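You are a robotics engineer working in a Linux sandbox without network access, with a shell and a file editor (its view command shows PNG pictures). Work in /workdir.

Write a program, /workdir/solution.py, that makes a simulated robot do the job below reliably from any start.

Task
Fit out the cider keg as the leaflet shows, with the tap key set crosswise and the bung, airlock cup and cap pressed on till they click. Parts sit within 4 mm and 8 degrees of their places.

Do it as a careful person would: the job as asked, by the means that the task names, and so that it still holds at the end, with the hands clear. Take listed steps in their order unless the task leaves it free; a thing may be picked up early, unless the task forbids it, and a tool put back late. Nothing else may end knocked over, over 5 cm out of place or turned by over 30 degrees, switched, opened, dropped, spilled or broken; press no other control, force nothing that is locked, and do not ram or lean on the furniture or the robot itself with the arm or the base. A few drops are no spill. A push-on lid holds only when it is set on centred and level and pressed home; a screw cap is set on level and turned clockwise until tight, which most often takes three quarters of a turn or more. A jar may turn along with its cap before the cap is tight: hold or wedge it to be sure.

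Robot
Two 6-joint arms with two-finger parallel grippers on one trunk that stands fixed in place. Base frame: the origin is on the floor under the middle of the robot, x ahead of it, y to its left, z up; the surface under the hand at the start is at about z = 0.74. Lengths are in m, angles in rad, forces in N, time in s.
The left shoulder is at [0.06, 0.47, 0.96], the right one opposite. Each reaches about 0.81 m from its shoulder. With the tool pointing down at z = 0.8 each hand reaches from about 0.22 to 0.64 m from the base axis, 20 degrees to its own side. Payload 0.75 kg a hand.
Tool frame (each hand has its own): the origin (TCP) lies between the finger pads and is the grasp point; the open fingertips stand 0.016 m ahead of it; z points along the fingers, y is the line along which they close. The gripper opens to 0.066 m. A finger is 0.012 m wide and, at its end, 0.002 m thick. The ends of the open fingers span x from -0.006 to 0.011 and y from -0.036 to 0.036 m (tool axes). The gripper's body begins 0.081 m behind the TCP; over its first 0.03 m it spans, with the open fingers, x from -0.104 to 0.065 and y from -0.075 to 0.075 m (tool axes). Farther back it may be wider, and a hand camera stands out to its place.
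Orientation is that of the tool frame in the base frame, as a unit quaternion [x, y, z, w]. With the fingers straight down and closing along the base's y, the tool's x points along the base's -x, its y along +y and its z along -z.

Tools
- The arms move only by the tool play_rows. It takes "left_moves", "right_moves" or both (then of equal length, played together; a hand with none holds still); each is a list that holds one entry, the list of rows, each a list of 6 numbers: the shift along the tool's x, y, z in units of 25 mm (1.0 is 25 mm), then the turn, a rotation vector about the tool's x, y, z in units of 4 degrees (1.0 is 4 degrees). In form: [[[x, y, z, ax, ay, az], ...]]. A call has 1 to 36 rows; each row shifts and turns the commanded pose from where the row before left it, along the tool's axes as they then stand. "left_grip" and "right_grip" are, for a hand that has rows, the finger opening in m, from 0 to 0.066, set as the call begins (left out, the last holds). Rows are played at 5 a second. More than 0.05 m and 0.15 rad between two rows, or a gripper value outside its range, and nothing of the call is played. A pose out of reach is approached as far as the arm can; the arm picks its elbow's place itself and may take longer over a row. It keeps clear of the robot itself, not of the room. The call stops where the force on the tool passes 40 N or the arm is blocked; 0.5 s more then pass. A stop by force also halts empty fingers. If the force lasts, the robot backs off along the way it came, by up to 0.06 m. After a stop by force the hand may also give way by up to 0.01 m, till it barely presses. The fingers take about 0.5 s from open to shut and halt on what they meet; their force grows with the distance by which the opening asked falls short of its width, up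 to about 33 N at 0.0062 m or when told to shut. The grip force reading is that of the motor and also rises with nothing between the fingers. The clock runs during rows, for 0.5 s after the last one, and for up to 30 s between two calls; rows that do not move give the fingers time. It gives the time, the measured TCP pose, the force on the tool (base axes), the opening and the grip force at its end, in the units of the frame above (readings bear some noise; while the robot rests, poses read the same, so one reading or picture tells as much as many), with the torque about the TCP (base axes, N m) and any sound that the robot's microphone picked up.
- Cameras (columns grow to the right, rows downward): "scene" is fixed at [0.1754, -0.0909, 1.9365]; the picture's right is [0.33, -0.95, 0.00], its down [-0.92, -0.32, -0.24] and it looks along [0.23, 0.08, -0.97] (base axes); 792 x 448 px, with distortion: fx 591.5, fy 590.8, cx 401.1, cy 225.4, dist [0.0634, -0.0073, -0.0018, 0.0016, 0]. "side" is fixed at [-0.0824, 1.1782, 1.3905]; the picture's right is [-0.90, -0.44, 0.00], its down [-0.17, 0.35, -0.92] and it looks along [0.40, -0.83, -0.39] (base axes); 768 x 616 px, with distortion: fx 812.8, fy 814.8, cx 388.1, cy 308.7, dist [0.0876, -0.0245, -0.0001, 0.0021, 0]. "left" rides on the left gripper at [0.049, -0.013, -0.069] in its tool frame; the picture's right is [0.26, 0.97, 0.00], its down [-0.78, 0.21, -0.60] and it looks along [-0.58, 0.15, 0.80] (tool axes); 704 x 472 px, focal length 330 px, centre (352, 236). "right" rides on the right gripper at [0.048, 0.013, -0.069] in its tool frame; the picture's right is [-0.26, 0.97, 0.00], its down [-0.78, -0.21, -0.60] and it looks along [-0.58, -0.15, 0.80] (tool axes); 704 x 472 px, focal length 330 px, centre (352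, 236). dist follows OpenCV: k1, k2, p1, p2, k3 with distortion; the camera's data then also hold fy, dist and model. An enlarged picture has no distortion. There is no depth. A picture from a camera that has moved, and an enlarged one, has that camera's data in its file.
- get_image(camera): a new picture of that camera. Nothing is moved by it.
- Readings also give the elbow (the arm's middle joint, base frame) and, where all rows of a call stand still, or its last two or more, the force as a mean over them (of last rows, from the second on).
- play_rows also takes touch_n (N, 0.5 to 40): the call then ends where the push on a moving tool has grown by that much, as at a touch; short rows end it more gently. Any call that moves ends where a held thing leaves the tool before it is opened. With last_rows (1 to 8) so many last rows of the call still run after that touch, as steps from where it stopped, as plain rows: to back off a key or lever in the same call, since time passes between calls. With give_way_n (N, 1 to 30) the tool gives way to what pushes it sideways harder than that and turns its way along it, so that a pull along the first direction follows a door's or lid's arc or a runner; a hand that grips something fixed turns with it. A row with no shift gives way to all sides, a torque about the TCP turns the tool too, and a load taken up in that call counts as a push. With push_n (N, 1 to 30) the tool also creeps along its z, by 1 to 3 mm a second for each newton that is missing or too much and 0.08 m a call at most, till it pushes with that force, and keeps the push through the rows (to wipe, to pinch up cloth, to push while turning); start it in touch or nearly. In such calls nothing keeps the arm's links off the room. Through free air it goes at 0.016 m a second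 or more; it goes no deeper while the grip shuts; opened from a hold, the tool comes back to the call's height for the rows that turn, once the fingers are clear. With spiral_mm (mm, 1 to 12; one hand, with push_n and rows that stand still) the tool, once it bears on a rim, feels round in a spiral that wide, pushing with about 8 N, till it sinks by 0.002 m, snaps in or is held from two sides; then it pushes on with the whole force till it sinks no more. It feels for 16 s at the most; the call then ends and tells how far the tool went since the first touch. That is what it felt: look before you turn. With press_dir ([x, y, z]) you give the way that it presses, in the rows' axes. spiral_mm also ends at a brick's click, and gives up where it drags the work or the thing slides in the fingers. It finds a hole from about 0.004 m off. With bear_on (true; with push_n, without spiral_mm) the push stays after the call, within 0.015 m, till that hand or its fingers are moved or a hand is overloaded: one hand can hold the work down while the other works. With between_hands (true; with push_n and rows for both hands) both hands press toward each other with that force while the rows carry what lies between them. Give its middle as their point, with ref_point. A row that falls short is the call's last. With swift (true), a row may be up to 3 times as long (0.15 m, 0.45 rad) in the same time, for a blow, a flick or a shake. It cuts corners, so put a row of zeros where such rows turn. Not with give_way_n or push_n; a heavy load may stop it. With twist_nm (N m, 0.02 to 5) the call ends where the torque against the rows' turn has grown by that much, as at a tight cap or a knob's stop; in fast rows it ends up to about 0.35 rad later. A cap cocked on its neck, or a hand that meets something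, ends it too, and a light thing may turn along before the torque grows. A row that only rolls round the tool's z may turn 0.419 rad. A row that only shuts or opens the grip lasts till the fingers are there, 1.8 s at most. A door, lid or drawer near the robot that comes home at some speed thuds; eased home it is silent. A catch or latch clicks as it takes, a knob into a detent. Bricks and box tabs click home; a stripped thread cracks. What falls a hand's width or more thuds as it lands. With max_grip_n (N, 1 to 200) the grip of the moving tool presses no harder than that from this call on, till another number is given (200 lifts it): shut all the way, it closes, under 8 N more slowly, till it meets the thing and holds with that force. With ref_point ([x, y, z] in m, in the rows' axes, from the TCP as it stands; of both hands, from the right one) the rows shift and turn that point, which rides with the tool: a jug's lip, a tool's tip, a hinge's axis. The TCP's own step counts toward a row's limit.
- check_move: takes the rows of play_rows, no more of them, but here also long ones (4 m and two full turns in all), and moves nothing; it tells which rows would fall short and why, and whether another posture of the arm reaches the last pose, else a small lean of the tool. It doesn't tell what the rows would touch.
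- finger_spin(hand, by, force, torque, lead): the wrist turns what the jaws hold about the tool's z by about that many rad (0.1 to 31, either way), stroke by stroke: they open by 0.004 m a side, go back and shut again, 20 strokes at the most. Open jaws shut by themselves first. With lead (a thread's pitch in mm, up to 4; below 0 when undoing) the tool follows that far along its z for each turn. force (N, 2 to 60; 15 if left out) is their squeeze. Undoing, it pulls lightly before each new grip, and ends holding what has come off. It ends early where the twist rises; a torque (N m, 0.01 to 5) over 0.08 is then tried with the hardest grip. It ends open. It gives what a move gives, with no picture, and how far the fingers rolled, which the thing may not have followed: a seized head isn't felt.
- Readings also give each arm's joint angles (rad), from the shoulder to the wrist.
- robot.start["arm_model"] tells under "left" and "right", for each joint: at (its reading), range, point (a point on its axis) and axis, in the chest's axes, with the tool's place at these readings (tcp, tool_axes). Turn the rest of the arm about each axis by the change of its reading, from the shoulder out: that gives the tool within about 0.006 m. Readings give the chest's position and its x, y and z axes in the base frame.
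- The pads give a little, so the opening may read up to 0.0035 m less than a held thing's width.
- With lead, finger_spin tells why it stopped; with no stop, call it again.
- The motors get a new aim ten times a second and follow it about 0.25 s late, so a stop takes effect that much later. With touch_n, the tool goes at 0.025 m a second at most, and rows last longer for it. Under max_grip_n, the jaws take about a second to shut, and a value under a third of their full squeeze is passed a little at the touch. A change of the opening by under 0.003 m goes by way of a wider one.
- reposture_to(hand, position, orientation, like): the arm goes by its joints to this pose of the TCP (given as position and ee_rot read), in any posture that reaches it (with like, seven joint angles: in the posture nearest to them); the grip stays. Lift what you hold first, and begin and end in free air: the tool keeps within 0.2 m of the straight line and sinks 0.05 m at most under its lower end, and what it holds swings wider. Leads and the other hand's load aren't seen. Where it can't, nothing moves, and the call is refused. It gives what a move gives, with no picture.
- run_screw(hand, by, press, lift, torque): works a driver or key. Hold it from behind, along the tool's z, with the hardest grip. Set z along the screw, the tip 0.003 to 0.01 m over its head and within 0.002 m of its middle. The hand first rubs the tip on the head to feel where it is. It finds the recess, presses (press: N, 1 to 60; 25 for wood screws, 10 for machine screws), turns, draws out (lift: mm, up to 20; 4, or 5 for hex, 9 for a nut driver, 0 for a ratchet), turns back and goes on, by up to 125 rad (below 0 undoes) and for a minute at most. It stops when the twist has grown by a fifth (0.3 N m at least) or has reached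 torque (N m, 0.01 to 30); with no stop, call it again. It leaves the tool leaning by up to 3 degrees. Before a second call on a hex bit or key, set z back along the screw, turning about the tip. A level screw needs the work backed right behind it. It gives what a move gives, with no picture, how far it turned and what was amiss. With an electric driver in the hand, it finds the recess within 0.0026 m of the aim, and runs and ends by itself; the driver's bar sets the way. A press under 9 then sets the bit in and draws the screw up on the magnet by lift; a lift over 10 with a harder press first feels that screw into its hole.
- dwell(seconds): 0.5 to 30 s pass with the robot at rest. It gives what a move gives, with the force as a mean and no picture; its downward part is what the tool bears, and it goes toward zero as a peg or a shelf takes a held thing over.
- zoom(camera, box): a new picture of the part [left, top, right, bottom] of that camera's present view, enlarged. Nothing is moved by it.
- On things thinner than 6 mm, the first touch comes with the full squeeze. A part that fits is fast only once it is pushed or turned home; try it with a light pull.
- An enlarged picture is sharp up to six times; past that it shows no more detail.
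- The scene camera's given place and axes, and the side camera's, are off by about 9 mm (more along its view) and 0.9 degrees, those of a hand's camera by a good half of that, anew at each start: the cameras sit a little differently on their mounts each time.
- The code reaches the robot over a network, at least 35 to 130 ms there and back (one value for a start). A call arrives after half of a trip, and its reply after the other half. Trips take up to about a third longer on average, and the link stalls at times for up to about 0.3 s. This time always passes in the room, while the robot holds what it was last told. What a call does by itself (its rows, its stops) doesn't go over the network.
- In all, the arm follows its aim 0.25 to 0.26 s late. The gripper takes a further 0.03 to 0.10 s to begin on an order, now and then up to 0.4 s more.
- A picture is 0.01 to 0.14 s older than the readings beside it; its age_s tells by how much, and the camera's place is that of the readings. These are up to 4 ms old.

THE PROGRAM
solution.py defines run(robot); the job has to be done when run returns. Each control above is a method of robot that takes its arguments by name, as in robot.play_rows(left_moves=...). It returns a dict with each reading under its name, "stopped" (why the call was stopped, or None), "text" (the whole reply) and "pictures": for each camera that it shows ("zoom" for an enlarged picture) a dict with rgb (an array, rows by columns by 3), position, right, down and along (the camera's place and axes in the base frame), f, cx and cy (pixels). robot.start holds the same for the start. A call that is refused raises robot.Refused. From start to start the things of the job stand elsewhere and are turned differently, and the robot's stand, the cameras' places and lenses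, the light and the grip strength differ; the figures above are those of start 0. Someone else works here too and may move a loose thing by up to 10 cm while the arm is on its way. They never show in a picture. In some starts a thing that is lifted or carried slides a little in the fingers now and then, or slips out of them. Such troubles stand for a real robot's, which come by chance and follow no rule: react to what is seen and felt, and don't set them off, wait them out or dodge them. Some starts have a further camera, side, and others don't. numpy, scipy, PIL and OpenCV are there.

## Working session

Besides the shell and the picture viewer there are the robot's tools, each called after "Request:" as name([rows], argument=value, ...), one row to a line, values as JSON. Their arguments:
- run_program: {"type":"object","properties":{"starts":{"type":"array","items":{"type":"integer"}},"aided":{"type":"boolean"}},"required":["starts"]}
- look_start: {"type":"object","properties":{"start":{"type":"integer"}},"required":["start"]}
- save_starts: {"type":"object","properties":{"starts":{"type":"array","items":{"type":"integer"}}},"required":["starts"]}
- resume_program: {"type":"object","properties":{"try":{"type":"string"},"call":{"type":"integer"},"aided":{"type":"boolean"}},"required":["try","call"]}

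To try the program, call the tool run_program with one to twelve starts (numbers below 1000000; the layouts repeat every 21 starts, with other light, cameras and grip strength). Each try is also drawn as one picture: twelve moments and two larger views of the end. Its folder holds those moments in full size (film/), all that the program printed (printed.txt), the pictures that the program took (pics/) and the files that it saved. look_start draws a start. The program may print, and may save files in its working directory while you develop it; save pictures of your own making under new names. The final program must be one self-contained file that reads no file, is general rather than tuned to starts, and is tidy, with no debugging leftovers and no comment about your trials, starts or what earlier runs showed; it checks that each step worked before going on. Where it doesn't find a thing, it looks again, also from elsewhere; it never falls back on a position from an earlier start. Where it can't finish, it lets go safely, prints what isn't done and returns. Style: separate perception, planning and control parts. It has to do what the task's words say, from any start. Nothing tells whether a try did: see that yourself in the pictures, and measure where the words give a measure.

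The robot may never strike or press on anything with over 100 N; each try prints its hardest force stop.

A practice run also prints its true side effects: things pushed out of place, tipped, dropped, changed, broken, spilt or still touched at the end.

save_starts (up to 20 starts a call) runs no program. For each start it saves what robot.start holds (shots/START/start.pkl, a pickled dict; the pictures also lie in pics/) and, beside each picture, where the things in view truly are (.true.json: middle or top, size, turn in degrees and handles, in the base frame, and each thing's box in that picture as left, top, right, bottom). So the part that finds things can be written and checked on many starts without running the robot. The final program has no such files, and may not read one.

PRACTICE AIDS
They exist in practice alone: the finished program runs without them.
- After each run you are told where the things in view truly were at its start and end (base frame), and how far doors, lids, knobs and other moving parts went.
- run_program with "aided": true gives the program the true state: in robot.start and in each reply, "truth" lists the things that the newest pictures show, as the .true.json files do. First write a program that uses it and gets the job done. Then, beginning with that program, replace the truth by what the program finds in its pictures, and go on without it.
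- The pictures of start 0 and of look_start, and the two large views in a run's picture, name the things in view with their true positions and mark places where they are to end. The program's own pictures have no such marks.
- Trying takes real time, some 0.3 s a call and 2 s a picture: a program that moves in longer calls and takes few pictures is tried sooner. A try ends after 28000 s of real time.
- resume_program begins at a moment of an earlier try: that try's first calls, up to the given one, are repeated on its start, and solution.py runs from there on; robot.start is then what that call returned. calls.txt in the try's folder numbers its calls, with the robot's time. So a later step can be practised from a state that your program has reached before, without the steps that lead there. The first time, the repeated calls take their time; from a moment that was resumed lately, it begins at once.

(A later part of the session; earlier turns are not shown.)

```bash
cd /workdir; cat src/h_job.py
```

```text
# ======================================================================================
# The job
# ======================================================================================

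SURVEY = ["keg", "leaflet", "tall block", "low block", "key", "bung", "cap", "bell", "thermometer", "cup"]
ATTEMPTS = 8
PRESSES, TAPS = (6, 10, 14, 18, 22, 26), (4, 8, 12, 16, 20)

# How far a thing may be from where it is believed: after the fingers shut on it, after it
# was carried or pressed, after it was let go in its seat, and after it stood unwatched.
GRASPED = spread((1.0 * MM, 0.3 * MM, 1.0 * MM), (1.5 * DEG, 2.5 * DEG, 1.5 * DEG))
CARRIED = spread((2.0 * MM, 0.2 * MM, 2.0 * MM), (0.7 * DEG, 3 * DEG, 0.7 * DEG))
SEATED = spread((0.4 * MM, 0.4 * MM, 3 * MM), (1 * DEG, 1 * DEG, 3 * DEG))
LATCHED = spread((0.3 * MM, 0.3 * MM, 0.7 * MM), (0.5 * DEG, 0.5 * DEG, 3 * DEG))
TURNED = spread((1 * MM, 1 * MM, 0), (0, 0, 4 * DEG))
UNWATCHED = spread((0.5 * MM, 0.5 * MM, 0), (0, 0, 0.1 * DEG))


class Job:
    def __init__(self, robot):
        self.belief = Belief({side: Kinematics(side, robot.start) for side in SIDES})
        self.control = Control(robot, self.belief)
        self.sight = Sight(robot, self.belief)
        self.planner = Planner(self.belief)
        self.refusal = robot.Refused
        self.held, self.shoved, self.taken, self.clicked, self.doubted = None, np.eye(4), set(), set(), set()

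    # ----- getting about -----

    def travel(self, side, goal, wanted=35 * MM):
        path = None if goal is None else self.planner.path(side, goal, self.belief.opening[side], wanted)
        if path is None:
            raise Setback(f"there is no free way for the {side} arm")
        self.control.follow(side, path, FAST)

    def park(self, side):
        tool = pose((0.25, 0.62 * SIDES[side], 1.08), leaning(0.6 * SIDES[side], 0))
        if np.linalg.norm(self.belief[side][:3, 3] - tool[:3, 3]) > 0.05:
            self.travel(side, self.belief.arms[side].joints(tool))

    def set_fingers(self, side, opening):
        """Opens or shuts an empty hand, elsewhere if there is no room for that here."""
        if self.planner.elbow_room(side, opening) < 8 * MM:
            self.park(side)
        self.control.grip(side, opening)

    def approach(self, side, tool_at, look, last):
        """Brings the tool in along tool_at(distance), looking again at each stage."""
        distances = np.array([15, 35, 55, 80, 110]) * MM
        self.travel(side, self.planner.farthest_clear(side, [tool_at(distance) for distance in distances]))
        for distance in (55 * MM, 20 * MM):
            if np.linalg.norm(self.belief[side][:3, 3] - tool_at(0)[:3, 3]) > distance + 10 * MM:
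                look()
                self.control.line(side, tool_at(distance))
        look()
        self.control.settle(side, tool_at(last), 1.0 * MM)

    # ----- finding things -----

    def search(self, view, name):
        """Looks for a thing in the block, on the table and, if it has been handled, in its seat."""
        self.belief.drop(name)
        if name == "key" and self.sight.search_on(view.camera, name, "tall block", KEY_HOLES, IN_HOLE):
            return
        if not self.sight.search(view, name) and name in self.taken:
            frames = SEATS[name].frame @ KEY_TURNS[:None if name == "key" else 1]
            self.sight.search_on(view.camera, name, SEATS[name].base, frames, ASKEW + TURNED)

    def accounted_for(self, name):
        """Whether a thing is known to be in a hand, latched, or shut in under the cap."""
        return (name in self.clicked or name == "bell" and "cap" in self.clicked
                or name in self.belief and self.belief.parent[name] in SIDES)

    def survey(self):
        """Parks the arms and makes sure of everything with the scene camera."""
        for side in SIDES:
            self.park(side)
        view = self.sight.view("scene")
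        for name in SURVEY:
            if name in self.doubted or name not in self.belief:
                self.search(view, name)
            elif not self.accounted_for(name) and self.sight.check("scene", name) is False:
                self.search(view, name)
        self.doubted.clear()

    def search_by_hand(self):
        """Looks for what is missing with the hands' cameras, first where the scene camera can't see."""
        points = np.mgrid[0.22:0.84:0.03, -0.6:0.61:0.03, 0:1].reshape(3, -1).T + (TABLE_Z + 20 * MM) * UP
        doubts = np.where(self.sight.in_view("scene", points, self.belief), 1.0, 10.0)
        for side in 3 * [side for side in SIDES if self.planner.load(side) is None]:
            missing = [name for name in SURVEY if name not in self.belief]
            if not missing:
                return
            odds = doubts * (points[:, 1] * SIDES[side] > -0.15)
            targets = self.planner.random.choice(points, 8, p=odds / odds.sum())
            postures = np.vstack([self.planner.viewpoints(side, point, (0.25, 0.4))[:60:10] for point in targets])
            if len(postures):
                seen = np.array([self.sight.in_view(side, points, self.belief.posed(side, joints)) for joints in postures])
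                best = np.argmax(seen @ doubts)
                doubts[seen[best]] *= 0.1
                self.travel(side, postures[best], 50 * MM)
                view = self.sight.view(side)
                for name in missing:
                    self.search(view, name)
                self.park(side)

    def need(self, *names):
        for name in names:
            if name not in self.belief:
                raise Setback(f"the {name} is not to be seen")

    def lose(self, name, complaint="is not where it was"):
        if not self.accounted_for(name):
            self.doubted.add(name)
            self.sight.refuted[name].append(apply(self.belief[name], SHAPES[name].middle))
        raise Setback(f"the {name} {complaint}")

    def glance(self, side, name):
        if self.sight.check(side, name) is False:
            self.lose(name)

    def calibrate(self, side):
        """Learns the arm's errors from views of its own fingers and of the keg."""
        self.need("keg")
        self.sight.measure_fingers(self.sight.view(side))
        postures = self.planner.viewpoints(side, apply(self.belief["keg"], (0, 0, 0.12)), (0.24, 0.4))
        if not len(postures):
            raise Setback(f"the {side} hand can't look at the keg")
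        for count in range(5):
            self.travel(side, self.planner.least_known(side, postures, "keg") if count else postures[0], 50 * MM)
            if not self.sight.measure(self.sight.view(side), "keg"):
                raise Setback("the keg is not where it was")
        self.park(side)

    # ----- bringing things within reach -----

    def shove_keg(self, trouble):
        """Pushes the keg with the fingertips if that lessens trouble(planner, straying). False if it doesn't."""
        belief, home = self.belief, self.belief["keg"] @ inverse(self.shoved)
        choice = self.planner.shoving(lambda planner: trouble(planner, straying(inverse(home) @ planner.belief["keg"])))
        side = choice.side
        if side is None:
            return False
        self.park(other(side))
        self.set_fingers(side, 0)
        self.approach(side, lambda back: backed(belief["keg"] @ choice.frame, back), lambda: self.glance(side, "keg"), 0)
        belief.value["keg"] = belief["keg"] @ choice.move
        self.shoved = self.shoved @ choice.move
        self.doubted.add("keg")
        self.control.drag(side, belief["keg"] @ choice.frame)
        self.control.relax(side)
        self.control.line(side, backed(belief[side], STAND_OFF))
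        self.survey()
        self.need("keg")
        self.shoved = inverse(home) @ belief["keg"]
        return True

    def turn_key(self):
        """Turns the key in its block if it can then be taken with a better grip."""
        choice, belief = self.planner.key_turning(), self.belief
        side = choice.side
        if side is None:
            return
        self.park(other(side))
        self.close_on("key", choice, lambda: self.glance(side, "key"))
        held = inverse(belief["key"]) @ belief[side]
        belief.loosen("key", TURNED)
        self.control.line(side, belief["key"] @ choice.move @ held, GENTLE, free=False)
        self.control.relax(side)
        turn = heading_of(inverse(belief["key"]) @ belief[side] @ inverse(held))
        belief.value["key"] = belief.value["key"] @ pose(rotation=rot_about(2, turn))
        self.control.grip(side, choice.opening)
        self.control.line(side, backed(belief[side], STAND_OFF))
        self.glance(side, "key")

    def bring_in_reach(self, name):
        for _ in range(3):
            self.need(name)
            if self.planner.in_reach(name):
                break
            if not self.shove_keg(lambda planner, stray: planner.picking(name).cost + stray + 5 * (stray > 1)):
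                break
        self.need(name)
        if self.belief.parent[name] == "tall block":
            self.turn_key()

    def put_keg_back(self):
        for _ in range(3):
            if straying(self.shoved) <= 1 or not self.shove_keg(lambda planner, stray: 10 * stray):
                break

    # ----- taking a part -----

    def close_on(self, name, choice, look):
        side = choice.side
        self.set_fingers(side, choice.opening)
        self.approach(side, lambda back: backed(self.belief[name] @ choice.frame, back), look, 0)
        if abs(self.control.grip(side, 0) - choice.grip.width + 1.5 * MM) > 4.5 * MM:
            raise Setback(f"the fingers missed the {name}")

    def grasp(self, name, choice):
        side, belief = choice.side, self.belief
        self.close_on(name, choice, lambda: self.glance(side, name))
        held = inverse(belief[side]) @ belief[name]
        belief.put(name, shifted(held, [0, -(held @ choice.frame)[1, 3], 0]), np.zeros((6, 6)), side)
        belief.loosen(name, GRASPED, PAD)
        self.held = choice
        self.taken.add(name)

    def pick(self, name):
        self.bring_in_reach(name)
        choice = self.planner.picking(name)
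        if choice.grip is None:
            self.lose(name, "can't be taken")
        side = choice.side
        self.park(other(side))
        rise = LIFT + (SEATS[name].depth if self.belief.parent[name] else 0)
        self.grasp(name, choice)
        self.control.line(side, shifted(self.belief[side], rise * UP))
        self.sight.track(side, name)

    def pass_over(self, name):
        giver, width = self.held.side, self.held.grip.width
        offer, choice = self.planner.meeting(name, giver, width)
        if choice is None:
            raise Setback(f"the {name} can't be handed over")
        self.travel(giver, self.belief.arms[giver].joints(offer))
        self.control.relax(giver)
        self.belief.loosen(name, CARRIED, PAD)
        self.grasp(name, choice)
        self.control.grip(giver, min(width + 2 * ROOMS[1], WIDEST))
        self.control.line(giver, backed(self.belief[giver], STAND_OFF))
        self.sight.track(choice.side, name)

    def set_down(self):
        """Puts the part in the hand on a free spot of the table."""
        side, name = self.held.side, self.planner.load(self.held.side)
        choice = self.planner.setting_down(side, name, self.held.grip.width)
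        if choice.side is None:
            raise Setback(f"there is no room to put the {name} down")
        self.park(other(side))
        self.approach(side, lambda above: shifted(choice.frame, above * UP), lambda: self.sight.track(side, name), 0)
        self.held = None
        self.belief.put(name, self.belief[name], ASKEW)
        self.doubted.add(name)
        self.control.grip(side, choice.opening)
        self.control.line(side, backed(self.belief[side], STAND_OFF))
        self.survey()

    # ----- fitting a part -----

    def look(self, side, name):
        """Measures the keg, the part's seat and the part."""
        unseen = self.sight.confirm(side, list(dict.fromkeys(("keg", SEATS[name].base, name))), 0.8 * MM)
        if "keg" in unseen:
            self.lose("keg")
        if name in unseen and name not in self.clicked and not self.sight.track(side, name):
            self.lose(name)

    def offset(self, name):
        """A part's pose in the frame of its seat."""
        return inverse(self.belief[SEATS[name].base] @ SEATS[name].frame) @ self.belief[name]

    def seated(self, name):
        """Whether a part is in its seat, with at most the pressing left to do."""
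        if name not in self.belief or self.belief.parent[name] != SEATS[name].base:
            return False
        offset = self.offset(name)
        highest = SEATS[name].depth + 2 * MM if SEATS[name].clicks else 3 * MM
        turned = name == "key" and abs(np.sin(heading_of(offset))) > np.sin(5 * DEG)
        return (np.hypot(*offset[:2, 3]) < 3 * MM and offset[2, 3] < highest and not turned
                and angle_between(offset[:3, 2], UP) < 6 * DEG)

    def done(self, name):
        return name in self.clicked if SEATS[name].clicks else self.seated(name)

    def insert(self, name, choice):
        side, seat, belief, control = choice.side, SEATS[name], self.belief, self.control
        spin, entry = choice.frame @ belief.value[name], min(8 * MM, seat.depth - seat.fall)

        def tool_at(above):
            return shifted(belief[seat.base] @ seat.frame @ spin @ inverse(belief.value[name]),
                           (seat.depth + above) * UP)

        def look():
            belief.loosen(name, CARRIED, PAD)
            self.look(side, name)

        self.park(other(side))
        belief.loosen("keg", UNWATCHED)
        self.approach(side, tool_at, look, 4 * MM)
        snaps = control.snaps
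        control.line(side, tool_at(-entry), GENTLE, free=False)
        if seat.depth - seat.fall > entry:
            look()
            if self.offset(name)[2, 3] > seat.depth - 2 * MM:
                raise Setback(f"the {name} doesn't go in")
        with contextlib.suppress(Setback):
            if seat.depth - seat.fall > entry and control.snaps == snaps:
                control.line(side, tool_at(seat.fall - seat.depth), GENTLE, free=False)
            if not seat.fall and control.snaps == snaps:
                control.push(side, belief[name][:3, 3], PRESSES if seat.clicks else PRESSES[:1])
        self.held, opening = None, self.planner.parting(side, name, self.held.grip)
        belief.put(name, seat.frame @ pose(rotation=rot_about(2, heading_of(self.offset(name)))), SEATED, seat.base)
        self.let_go(side, name, opening, snaps, ease=not seat.fall)
        self.look(side, name)

    def let_go(self, side, name, opening, snaps, ease=True):
        if ease:
            self.control.relax(side)
        self.control.grip(side, opening)
        self.note_click(name, snaps)
        self.control.line(side, backed(self.belief[side], STAND_OFF))

    def note_click(self, name, snaps):
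        seat = SEATS[name]
        if seat.clicks and self.control.snaps > snaps and name not in self.clicked:
            self.clicked.add(name)
            self.belief.put(name, seat.frame @ pose(rotation=rot_about(2, heading_of(self.offset(name)))),
                            LATCHED, seat.base)

    def tap(self, name):
        """Presses a part home with the fingertips."""
        choice, belief = self.planner.tapping(name), self.belief
        side, snaps = choice.side, self.control.snaps
        if side is None:
            raise Setback(f"no hand can press the {name}")
        self.park(other(side))
        self.set_fingers(side, 0)
        self.approach(side, lambda above: shifted(belief[name] @ choice.frame, above * UP),
                      lambda: self.look(side, name), 0)
        for force in TAPS:
            if self.control.snaps == snaps:
                self.control.settle(side, belief[name] @ choice.frame, 2 * MM)
                self.control.tap(side, belief[name][2, 3] + SHAPES[name].high[2] + 0.8 * MM, force)
        self.note_click(name, snaps)
        self.control.line(side, shifted(belief[side], 25 * MM * UP))

    def press(self, name):
        """Grips a part that is in its seat and presses it home."""
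        choice = self.planner.holding(name)
        side, snaps = choice.side, self.control.snaps
        if side is None:
            raise Setback(f"no hand can press the {name}")
        self.park(other(side))
        self.close_on(name, choice, lambda: self.look(side, name))
        with contextlib.suppress(Setback):
            if self.control.snaps == snaps:
                self.control.push(side, self.belief[name][:3, 3], PRESSES[:3] if name in self.clicked else PRESSES)
        self.let_go(side, name, choice.opening, snaps)

    def any_loose(self):
        return self.control.snaps - self.control.pops < len(self.clicked)

    def secure(self):
        """Presses home again what was heard to come loose; it is most often the lowest catch."""
        for name in ("bung", "cup", "bung", "cap", "bung"):
            if name in self.clicked and self.any_loose():
                (self.press if SEATS[name].hold else self.tap)(name)
        if self.any_loose():
            raise Setback("a part has come loose")

    def fit(self, name):
        seat = SEATS[name]
        if self.held and self.planner.load(self.held.side) != name:
            self.set_down()
        self.need("keg", seat.base)
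        if not self.seated(name):
            if self.held is None:
                self.secure()
                self.pick(name)
            self.insert(name, self.ready_grip(name))
            if not self.seated(name):
                raise Setback(f"the {name} doesn't sit right")
        if not self.done(name):
            self.secure()
            (self.tap if seat.fall else self.press)(name)
            if not self.done(name):
                raise Setback(f"the {name} doesn't click")

    def ready_grip(self, name):
        """Passes the part between the hands till one of them can fit it."""
        for _ in range(4):
            side, grip = self.held.side, self.held.grip
            choice = self.planner.fitting(side, name, inverse(self.belief.value[name]), grip.width)
            if grip.fits and np.isfinite(choice.cost):
                return choice
            self.pass_over(name)
        raise Setback(f"no hand can fit the {name}")

    # ----- the whole job -----

    def fit_all(self, names):
        """Fits those of the parts that aren't in place, and makes sure that all of them then are."""
        for name in names:
            if not self.done(name):
                self.fit(name)
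        self.need("keg")
        self.put_keg_back()
        self.secure()
        self.survey()
        if self.any_loose() or not all(map(self.done, names)):
            raise Setback("a part is no longer in its place")

    def get_clear(self):
        """Draws both hands back from whatever they touch."""
        belief, control = self.belief, self.control
        if self.held and belief.opening[self.held.side] < self.held.grip.width - 4.5 * MM:
            belief.drop(self.planner.load(self.held.side))
            self.held = None
        for side in sorted(SIDES, key=lambda side: self.planner.load(side) is not None):
            if self.planner.load(side) is None:
                control.grip(side, min(belief.opening[side] + 2 * ROOMS[1], WIDEST))
            for _ in range(3):
                if self.planner.elbow_room(side, belief.opening[side]) < 25 * MM:
                    with contextlib.suppress(Setback):
                        control.line(side, shifted(belief[side], 30 * MM * UP) if self.planner.load(side)
                                     else backed(belief[side], 30 * MM), free=False)

    def attempt(self, step, *arguments):
        """Does a step. After a setback it looks afresh; after every third, it also takes the part anew."""
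        for setbacks in range(ATTEMPTS):
            try:
                if setbacks:
                    self.get_clear()
                    self.survey()
                    if self.held and setbacks % 3 == 0:
                        self.set_down()
                    self.search_by_hand()
                return step(*arguments)
            except (Setback, self.refusal) as setback:
                print("Setback:", setback)
        raise Setback("too many setbacks")

    def work(self):
        self.attempt(self.survey)
        for side in SIDES:
            self.attempt(self.calibrate, side)
        self.attempt(self.search_by_hand)
        for count in range(1, len(PARTS) + 1):
            self.attempt(self.fit_all, PARTS[:count])

    def give_up(self, reason):
        """Sets down what is held, gets the hands clear and tells what isn't done."""
        for _ in range(3):
            with contextlib.suppress(Setback, self.refusal):
                self.get_clear()
                if self.held:
                    self.set_down()
                for side in SIDES:
                    self.park(side)
                break
        undone = [f"the {name} is not fitted" for name in PARTS if not self.done(name)]
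        print(f"Not finished ({reason}):", "; ".join(undone + ["a catch is loose"] * self.any_loose()))


def run(robot):
    job = Job(robot)
    try:
        job.work()
    except Exception as reason:
        job.give_up(reason)
```

```bash
cd /workdir; cat src/f_plan.py
```

```text
# ======================================================================================
# Planning: grips, hand-overs, viewpoints and paths
# ======================================================================================

class Seat:
    """Where a part belongs: on which thing, at which pose, and how far it slides in.

    fall: how far above its place it is let go. A part that clicks and falls is then pressed
    with the fingertips, because a hand that grips it would pry the parts below it loose.
    hold: the height at which it can be gripped in its seat, under the parts on top of it.
    """

    def __init__(self, base, position, depth, turn=0, clicks=False, fall=0, hold=None):
        self.base, self.depth, self.clicks, self.fall, self.hold = base, depth * MM, clicks, fall * MM, hold
        self.frame = pose(np.array(position) * MM, rot_about(2, turn * DEG))


SEATS = {"key": Seat("keg", (141.7, 0, 52), 24, turn=90),
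         "thermometer": Seat("keg", (-51.8, 0, 123), 60),
         "bung": Seat("keg", (0, 0, 162.9), 17, clicks=True, hold=28),
         "cup": Seat("bung", (0, 0, 8.3), 22, clicks=True, fall=8, hold=38),
         "bell": Seat("cup", (0, 0, 39), 40, fall=6),
         "cap": Seat("cup", (0, 0, 64), 8, clicks=True, fall=6)}


class Grip:
    """A way to hold a part: the tool's pose in the part's frame, and the width it closes on.

    pitch is the angle from the part's downward axis to the fingers; above zero the hand's
    camera faces the part's lower end.
    """

    def __init__(self, point, width, pitch, turn=0, cost=0.0, fits=True):
        axes = leaning(turn * DEG, pitch * DEG)
        self.frame, self.width = pose(np.array(point) * MM - axes @ PAD, axes), width * MM
        self.fits = fits and 0 <= pitch <= 90
        self.cost = cost + (0.5 * ((pitch - 30) / 30) ** 2 if self.fits else 1.0)

    def opening(self, room):
        return min(self.width + 2 * room, WIDEST)


def grips_at(point, width, pitches, **more):
    return [Grip(point, width, pitch, **more) for pitch in pitches]


FROM_ABOVE = [0, 15, 30, 40, 45, 50, 55, 60, 70, 80, 90, -20, -45, -70]
FROM_BELOW = [90, 115, 135, 145, 155, 180, -155, -145, -135, -115, -90]
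GRIPS = {"key": [*grips_at((0, 0, 40), 12, FROM_ABOVE), *grips_at((0, 0, 40), 44, FROM_ABOVE, turn=90, cost=0.4),
                 *grips_at((-15, 0, 40), 12, FROM_ABOVE[1:11], cost=0.8),
                 *grips_at((15, 0, 40), 12, [-30, -50, -70, -90], cost=0.8),
                 *grips_at((0, 0, 11), 14, FROM_BELOW, fits=False),
                 *grips_at((0, 0, 11), 14, FROM_BELOW, turn=90, fits=False)],
         "thermometer": [*grips_at((0, 0, 70), 40, FROM_ABOVE), *grips_at((0, 0, 25), 6, FROM_BELOW, fits=False),
                         *grips_at((0, 0, 11), 6, FROM_BELOW, cost=0.6, fits=False),
                         *grips_at((0, 0, 48), 6, [90, -90, 115, -115], fits=False)],
         "bung": [*grips_at((0, 0, 29.5), 36, FROM_ABOVE), *grips_at((0, 0, 8), 26, FROM_BELOW, fits=False)],
         "cup": [*grips_at((0, 0, 58), 36, FROM_ABOVE), *grips_at((0, 0, 34), 36, FROM_BELOW, fits=False)],
         "bell": [*grips_at((0, 0, 41), 22, FROM_ABOVE), *grips_at((0, 0, 10), 22, FROM_BELOW, fits=False)],
         "cap": [*grips_at((0, 0, 17), 42, FROM_ABOVE), *grips_at((0, 0, 8), 42, FROM_BELOW, fits=False)]}

# The table, its far corner with the bottle and the glasses, and the robot's own stand.
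FIXTURES = Shape(box((-300, 1000), (-700, 700), (640, 740)), box((735, 1000), (465, 750), (740, 1060)), *STAND.solids)
STEADY_TILTS = {"key": [80], "thermometer": [180, 74], "bung": [0, 180], "cup": [180, 90], "bell": [0, 180], "cap": [0, 180]}
ROOMS = (11 * MM, 4.5 * MM)
STAND_OFF, LIFT, HOVER = 55 * MM, 45 * MM, 5 * MM
LEAST_CLEARANCE, EASY_CLEARANCE = 1.0 * MM, 14 * MM
HAND_OVER_COST = 6.0
KEG_GYRATION = 100 * MM


def other(side):
    return "right" if side == "left" else "left"


def spins(name, step=10):
    """The turns about its axis that leave a part looking the same."""
    return pose(rotation=rot_about(2, np.arange(0, 360, 180 if name == "key" else step) * DEG))


def backed(tool, by):
    return shifted(tool, -by * tool[..., :3, 2])


def outline(name):
    """A part as small balls in its own frame."""
    points = np.vstack([SHAPES[name].edges(np.array(eye), 7 * MM)[0] for eye in ((1.0, 0, 0), (0, 1.0, 0))])
    return np.c_[np.unique(points.round(4), axis=0), np.full(len(np.unique(points.round(4), axis=0)), 0.5 * MM)]


def gap(centres, radii, obstacles):
    """For each set of balls, the least distance to the obstacles (shape, pose), up to 60 mm."""
    least = np.full(centres.shape[:-2], 60 * MM)
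    for shape, frame in obstacles:
        near = np.linalg.norm(centres - apply(frame, shape.middle), axis=-1) < shape.radius + radii + least[..., None]
        distance = np.full(near.shape, np.inf)
        distance[near] = shape.distance(apply(inverse(frame), centres[near]), 0.11)
        least = np.minimum(least, (distance - radii).min(-1))
    return least


def padded(balls):
    """The radii of balls on the hand, grown with their distance from the fingertips."""
    return balls[:, 3] + 0.035 * np.maximum(np.linalg.norm(balls[:, :3], axis=1) - 25 * MM, 0)


def tightness(clearance):
    return np.where(clearance > LEAST_CLEARANCE, 1.5 * np.maximum(1 - clearance / EASY_CLEARANCE, 0) ** 2, np.inf)


def hands_apart(taker, taken_opening, giver, held_opening):
    """The cost of the taker's tool coming to its poses beside the giver's, and of the giver leaving."""
    balls, costs = hand_balls(round(taken_opening / MM)), []
    relative = inverse(giver) @ taker
    for opening, frames in ((held_opening, (relative, backed(relative, 25 * MM))),
                            (held_opening + 2 * ROOMS[1], (relative, shifted(relative, 20 * MM * UP)))):
        centres = apply(np.stack(frames), balls[:, :3])
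        costs.append(gap(centres, padded(balls), [(hand_shape(round(opening / MM)), np.eye(4))]).min(0))
    return 2 * tightness(np.minimum(*costs) - 1.5 * MM)


@functools.lru_cache(None)
def hand_over_costs(name):
    """What it costs to pass a part from each grip (rows) to each grip (columns)."""
    grips, turns = GRIPS[name], spins(name, 45)
    return np.array([[hands_apart(turns @ taker.frame, taker.opening(ROOMS[0]), giver.frame, giver.width).min()
                      for taker in grips] for giver in grips]) + HAND_OVER_COST


def keg_pushes():
    """Pushes on the keg's side: tool poses to start from, and the keg's step for each metre pushed."""
    for x, end in itertools.product((-84, -60, 0, 60, 84), (1, -1)):
        point = np.array([x, end * (np.sqrt(barrel_radius(x) ** 2 - 20 ** 2) + HOVER / MM), 116]) * MM
        turns = leaning((np.arange(-60, 61, 20)[:, None] - 90 * end) * DEG, np.arange(20, 81, 10) * DEG).reshape(-1, 3, 3)
        spin = -end * point[0] / KEG_GYRATION ** 2
        yield pose(point - turns @ FINGERTIP, turns), np.array([0, -end, 0, 0, 0, spin]) / (1 + (spin * KEG_GYRATION) ** 2)


def straying(move):
    """How far a move takes the keg out of place, as a share of what may be left at the end."""
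    points = np.array([np.zeros(3), SHAPES["keg"].middle])
    shift = np.linalg.norm(apply(move, points) - points, axis=1).max()
    return max(shift / (45 * MM), abs(heading_of(move)) / (27 * DEG))


class Choice:
    """One way of doing a thing with one hand. The tool's frame and the move are in the thing's frame."""

    def __init__(self, cost, side=None, grip=None, frame=None, opening=None, move=None):
        self.cost, self.side, self.grip, self.frame, self.opening, self.move = cost, side, grip, frame, opening, move

    def total(self):
        return self.cost + self.grip.cost


class Planner:
    """Chooses poses and paths from the belief. All joint angles here are the true ones."""

    def __init__(self, belief):
        self.belief, self.arms = belief, belief.arms
        self.random = np.random.default_rng(0)

    def posture(self, side):
        return self.belief.joints[side] + self.belief.value[side]

    def load(self, side):
        return next((name for name in PARTS if name in self.belief and self.belief.parent[name] == side), None)

    def obstacles(self, *but):
        return [(FIXTURES, np.eye(4)), *self.belief.things(*but)]

    def clearance(self, side, joints, opening, obstacles, load=None):
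        """How far the arm, with a load (name, pose in the hand), stays from the obstacles."""
        balls = hand_balls(round(opening / MM))
        if load is not None:
            points = outline(load[0])
            balls = np.vstack([balls, np.c_[apply(load[1], points[:, :3]), points[:, 3]]])
        elbow, wrist, tool, _ = self.arms[side].chain(joints)
        forearm = wrist[..., None, :] + np.linspace(0.15, 1, 6)[:, None] * (elbow - wrist)[..., None, :]
        return gap(np.concatenate([apply(tool, balls[:, :3]), forearm], -2), np.r_[padded(balls), [42 * MM] * 6],
                   obstacles)

    def strain(self, side, tools):
        """The joints for sequences of poses (steps, ..., 4, 4) and how awkward each sequence is."""
        arm = self.arms[side]
        joints = arm.joints(tools)
        ease = arm.ease(joints).min(0)
        smooth = np.nan_to_num(np.abs(np.diff(joints, axis=0)).max((0, -1), initial=0), nan=9) < 1.0
        twist = np.nan_to_num(0.1 * joints[0, ..., 3] ** 2 + 0.03 * joints[0, ..., 5] ** 2)
        cramp = 2 * np.maximum(1 - ease / 0.5, 0) ** 2 + 60 * np.maximum(0.1 - ease, 0)
        return joints, np.where((ease > 0.025) & smooth, twist + cramp, np.inf)

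    def rate(self, side, tools, width, obstacles, lifted=None, load=None):
        """The cost and the finger opening for reaching each tool pose along its z.

        lifted: where the tool goes with the load; only the shut hand has to fit there.
        """
        steps = [tools, backed(tools, 0.35 * STAND_OFF), backed(tools, STAND_OFF)]
        joints, cost = self.strain(side, np.stack(steps[::-1] + [tools] + (lifted or [])))
        some, opening = np.isfinite(cost), np.zeros(len(tools))
        if not some.any():
            return cost, opening
        options = [min(width + 2 * room, WIDEST) for room in ROOMS]
        tight = np.array([tightness(self.clearance(side, joints[:3, some], option, obstacles).min(0)) + 0.5 * rank
                          for rank, option in enumerate(options)])
        cost[some] += tight.min(0)
        opening[some] = np.array(options)[tight.argmin(0)]
        some = np.isfinite(cost)
        if lifted and some.any():
            others = [thing for thing in obstacles if thing[0] is not SHAPES[load]]
            cost[some] += 0.5 * tightness(self.clearance(side, joints[4:, some], width, others).min(0))
        return cost, opening

    def best_spin(self, side, name, part, goal, frame, width, obstacles, grip=None):
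        """The best turn of a grip (the tool's pose in the part's frame) for moving a part to a goal."""
        frames = spins(name) @ frame
        lifted = [nudged(part, share * step_between(part, goal)) @ frames for share in (0.4, 1)]
        cost, opening = self.rate(side, part @ frames, width, [*obstacles, (SHAPES[name], part)], lifted, name)
        best = cost.argmin()
        return Choice(cost[best], side, grip, frames[best], opening[best])

    def fitting(self, side, name, frame, width):
        """How a hand that holds the part by this grip best sets it into its seat."""
        seat = SEATS[name]
        part = shifted(self.belief[seat.base] @ seat.frame, seat.fall * UP)
        over = shifted(part, (seat.depth + 15 * MM) * UP)
        return self.best_spin(side, name, part, over, frame, width, self.obstacles(name))

    def nearest(self, name, frames, width):
        """The easiest of some tool poses, given in the frame of a part that stays where it is."""
        frames, best = (spins(name)[:, None] @ np.array(frames)).reshape(-1, 4, 4), Choice(np.inf)
        tools = self.belief[name] @ frames
        for side in SIDES:
            cost, openings = self.rate(side, tools, width, self.obstacles())
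            cost += 4 * (1 + tools[:, 2, 2]) + 3 * np.linalg.norm(tools[:, :3, 3] - self.belief[side][:3, 3], axis=1)
            i = cost.argmin()
            best = min(best, Choice(cost[i], side, None, frames[i], openings[i]), key=lambda option: option.cost)
        return best

    def tapping(self, name):
        """The hand and pose that put the shut fingertips just over the top of a part."""
        top = (SHAPES[name].high[2] + HOVER) * UP
        turns = leaning(0, np.arange(10, 75, 10) * DEG)
        return self.nearest(name, pose(top - turns @ FINGERTIP, turns), 0)

    def holding(self, name):
        """The hand and pose that grip a part in its seat."""
        grips = grips_at((0, 0, SEATS[name].hold), 36, range(30, 85, 10))
        choice = self.nearest(name, [grip.frame for grip in grips], grips[0].width)
        choice.grip = grips[0]
        return choice

    def setting_down(self, side, name, width):
        """A free spot on the table for the part in a hand. The choice's frame is the tool's pose in the room."""
        held, obstacles, best = inverse(self.belief.value[name]), self.obstacles(name), Choice(np.inf)
        for _ in range(80):
            turn = rot_about(2, self.random.uniform(0, 2 * np.pi)) @ rot_about(0, self.random.choice(STEADY_TILTS[name]) * DEG)
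            part = shifted(resting(name, turn, self.random.uniform((0.28, -0.42), (0.55, 0.42))), HOVER * UP)
            if gap(apply(part, outline(name)[:, :3])[None], 0, self.belief.things(name))[0] > 50 * MM:
                choice = self.best_spin(side, name, part, shifted(part, LIFT * UP), held, width, obstacles)
                choice.frame = part @ choice.frame
                best = min(best, choice, key=lambda option: option.cost)
        return best

    def parting(self, side, name, grip):
        """The finger opening for letting a part go and drawing back."""
        tool = self.belief[side]
        return self.rate(side, tool[None], grip.width, self.obstacles(name))[1][0] or grip.opening(ROOMS[1])

    def prospects(self, name, hand_overs):
        """For each hand and grip, the cost of fitting the part with at most so many hand-overs."""
        own = np.array([grip.cost for grip in GRIPS[name]])
        costs = {side: own + [self.fitting(side, name, grip.frame, grip.width).cost if grip.fits else np.inf
                              for grip in GRIPS[name]] for side in SIDES}
        for _ in range(hand_overs):
            costs = {side: np.minimum(costs[side], own + (hand_over_costs(name) + costs[other(side)]).min(1))
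                     for side in SIDES}
        return costs

    def picking(self, name):
        """The hand and grip to take a part with, so that it can be fitted afterwards."""
        part, obstacles, best = self.belief[name], self.obstacles(name), Choice(np.inf)
        over = shifted(part, (LIFT + (SEATS[name].depth if self.belief.parent[name] else 0)) * UP)
        for hand_overs in (0, 3):
            for side, costs in self.prospects(name, hand_overs).items():
                for grip, cost in sorted(zip(GRIPS[name], costs), key=lambda pair: pair[1]):
                    if cost < best.cost:
                        choice = self.best_spin(side, name, part, over, grip.frame, grip.width, obstacles, grip)
                        choice.cost += cost
                        best = min(best, choice, key=lambda option: option.cost)
            if best.cost < HAND_OVER_COST + 2:
                break
        return best

    def supposing(self, name, frame):
        """A planner for the room as it would be with a thing at another pose."""
        belief = copy.copy(self.belief)
        belief.value = {**belief.value, name: inverse(belief[belief.parent[name]]) @ frame}
        return Planner(belief)

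    def in_reach(self, name):
        return min(map(min, self.prospects(name, 0).values())) < HAND_OVER_COST

    def key_turning(self):
        """The turn of the key in its block that spares the most trouble later, if any does."""
        key, obstacles, best = self.belief["key"], self.obstacles("key"), Choice(self.picking("key").cost - 1)
        for turn in (-25, 25, -45, 45, -70, 70) if best.cost > HAND_OVER_COST - 1 else ():
            move = pose(rotation=rot_about(2, turn * DEG))
            choice = min((self.best_spin(side, "key", key, key @ move, grip.frame, grip.width, obstacles, grip)
                          for side in SIDES for grip in GRIPS["key"] if grip.fits), key=Choice.total)
            choice.move, choice.cost = move, 0.5 * choice.total()
            if choice.cost < best.cost:
                choice.cost += self.supposing("key", key @ move).picking("key").cost
                best = min(best, choice, key=lambda option: option.cost)
        return best

    def shoving(self, trouble):
        """The push on the keg's side that lessens trouble(planner) the most, if any does."""
        keg, obstacles, best = self.belief["keg"], self.obstacles(), Choice(trouble(self) - 1)
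        others = np.vstack([apply(self.belief[name], outline(name)[:, :3]) for name in SHAPES
                            if name in self.belief and not self.belief.rides_on(name, "keg")])
        for frames, twist in keg_pushes():
            for length in np.array([30, 45, 60, 75]) * MM:
                goal, move = keg @ nudged(np.eye(4), twist * length), nudged(np.eye(4), twist * (length + 1.5 * HOVER))
                gaps = SHAPES["keg"].distance(apply(inverse(np.array([keg, goal])), others), 0.05)
                if (gaps[1] < np.minimum(gaps[0], 15 * MM)).any():
                    break
                costs = {side: 0.5 * self.rate(side, keg @ frames, 0, obstacles, [goal @ frames], "keg")[0] for side in SIDES}
                side = min(SIDES, key=lambda side: costs[side].min())
                if costs[side].min() < best.cost:
                    cost = costs[side].min() + trouble(self.supposing("keg", goal))
                    if cost < best.cost:
                        best = Choice(cost, side, frame=frames[costs[side].argmin()], move=move)
        return best

    def meeting(self, name, giver, width):
        """Where the giver holds a part out, and how the other hand takes it: (tool pose, choice)."""
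        taker, held = other(giver), self.belief.value[name]
        options = []
        for grip, cost in zip(GRIPS[name], self.prospects(name, 2)[taker]):
            if np.isfinite(cost):
                frames = spins(name, 15) @ grip.frame
                costs = cost + hands_apart(frames, grip.opening(ROOMS[0]), inverse(held), width)
                options += [Choice(c, taker, grip, f, grip.opening(ROOMS[0])) for c, f in zip(costs, frames) if c < np.inf]
        options = sorted(options, key=lambda option: option.cost)[:40]
        if not options:
            return None, None
        count, draw = 6000, self.random.uniform
        drawn = self.random.integers(len(options), size=count)
        axes = leaning(draw(-1.2, 1.2, count) - SIDES[giver] * 1.3, draw(0, 1.9, count))
        offers = pose(draw((0.26, -0.14, 1.0), (0.46, 0.14, 1.2), (count, 3)), axes @ rot_about(2, draw(-3, 3, count)))
        takes = offers @ held @ np.array([option.frame for option in options])[drawn]
        give_joints, give_cost = self.strain(giver, np.stack([offers, backed(offers, STAND_OFF)]))
        take_joints, take_cost = self.strain(taker, np.stack([takes, backed(takes, 1.5 * STAND_OFF)]))
        skyward = (takes @ self.belief.value[taker + " camera"])[:, 2, 2]
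        costs = give_cost + take_cost + np.array([option.cost for option in options])[drawn] + np.maximum(skyward + 0.6, 0)
        obstacles = self.obstacles(name)
        for i in np.argsort(costs)[:60]:
            choice, links = options[drawn[i]], self.arms[giver].body(give_joints[0, i], width)[1:]
            if np.isfinite(costs[i]) and min(
                    self.clearance(giver, give_joints[:, i], WIDEST, obstacles, (name, held)).min(),
                    self.clearance(taker, take_joints[:, i], WIDEST, obstacles + links).min()) > 25 * MM:
                return offers[i], choice
        return None, None

    def viewpoints(self, side, point, distances):
        """Free postures from which a hand's camera sees the point past its fingers, the easiest first."""
        tries, draw = 3000, self.random.uniform
        toward = point - self.arms[side].shoulder
        axes = leaning(np.arctan2(toward[1], toward[0]) + draw(-1.4, 1.4, tries), draw(-0.4, 1.1, tries))
        axes = axes @ rot_about(2, draw(-1.2, 1.2, tries))
        ahead = self.belief.value[side + " camera"][:3, 3] + np.outer(
            draw(*distances, tries), unit(np.array([-0.3, 0.12 * SIDES[side], 0.95])))
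        joints, cost = self.strain(side, pose(point - (axes @ ahead[..., None])[..., 0], axes)[None])
        joints = joints[0][np.argsort(cost)[:min(400, np.sum(cost < 1.2))]]
        return joints[self.clearance(side, joints, WIDEST, self.surroundings(side)) > 50 * MM] if len(joints) else joints

    def least_known(self, side, postures, name):
        """The posture in which it is least sure where the hand's camera would see a thing."""
        doubts = [np.diag(self.belief.posed(side, joints).doubt(name, side + " camera")) for joints in postures]
        return postures[np.argmax(doubts @ np.repeat([1, 0.02], 3))]

    def farthest_clear(self, side, tools):
        """The joints for the last of a row of poses up to which the way is free, or None."""
        joints, load = self.arms[side].joints(np.array(tools)), self.load(side)
        good = np.logical_and.accumulate(self.arms[side].ease(joints) > [0] + [0.1] * (len(tools) - 1))
        if not good[0]:
            return None
        clearance = self.clearance(side, joints[good], self.belief.opening[side], self.surroundings(side),
                                   load and (load, self.belief.value[load]))
        return joints[np.sum(np.logical_and.accumulate(clearance[1:] > min(clearance[0], 15 * MM) - 2 * MM))]

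    def elbow_room(self, side, opening):
        """How far the arm and its load now are from everything else, with the fingers so far open."""
        load = self.load(side)
        return self.clearance(side, self.posture(side)[None], opening, self.surroundings(side),
                              load and (load, self.belief.value[load]))[0]

    def surroundings(self, side):
        return self.obstacles(self.load(side)) + self.belief.body(other(side))

    def path(self, side, goal, opening, wanted):
        """Joint waypoints to the goal that keep about the wanted clearance, or None."""
        start, obstacles, load = self.posture(side), self.surroundings(side), self.load(side)
        load = load and (load, self.belief.value[load])
        arm = self.arms[side]
        ends = self.clearance(side, np.array([start, goal]), opening, obstacles, load)
        low, high = arm.limits[:, 0] + 0.1, arm.limits[:, 1] - 0.1

        def raised(joints, by):
            return np.clip(joints + by * np.array([0, -1, 0.25, 0, 0, 0]), low, high) if by else joints

        lifts = sorted(itertools.product((0, 0.15, 0.35, 0.7), repeat=2), key=sum)
        routes = [[start, raised(start, a), raised(goal, b), goal] for a, b in lifts]
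        for _ in range(60):
            vias = [raised(q + self.random.normal(0, 0.25, 6), self.random.uniform(0.1, 0.9)) for q in (start, goal)]
            routes.append([start, *np.where(np.arange(6) == 4, np.maximum(vias, 0.3), vias), goal])
        for share in (1, 0.4):
            for route in routes:
                joints = np.vstack([np.linspace(a, b, 2 + int(np.abs(b - a).max() / 0.03)) for a, b in zip(route, route[1:])])
                steps = np.linalg.norm(np.diff(arm.tool(joints)[:, :3, 3], axis=0), axis=1)
                gone = np.r_[0, np.cumsum(steps)]
                need = np.minimum(np.minimum(ends[0] - 2 * MM + 0.15 * share * gone,
                                             ends[1] - 2 * MM + 0.15 * share * (gone[-1] - gone)), share * wanted)
                if all((self.clearance(side, joints[part], opening, obstacles, load) >= need[part]).all()
                       for part in (slice(None, None, 5), slice(None))):
                    return joints
        return None
```

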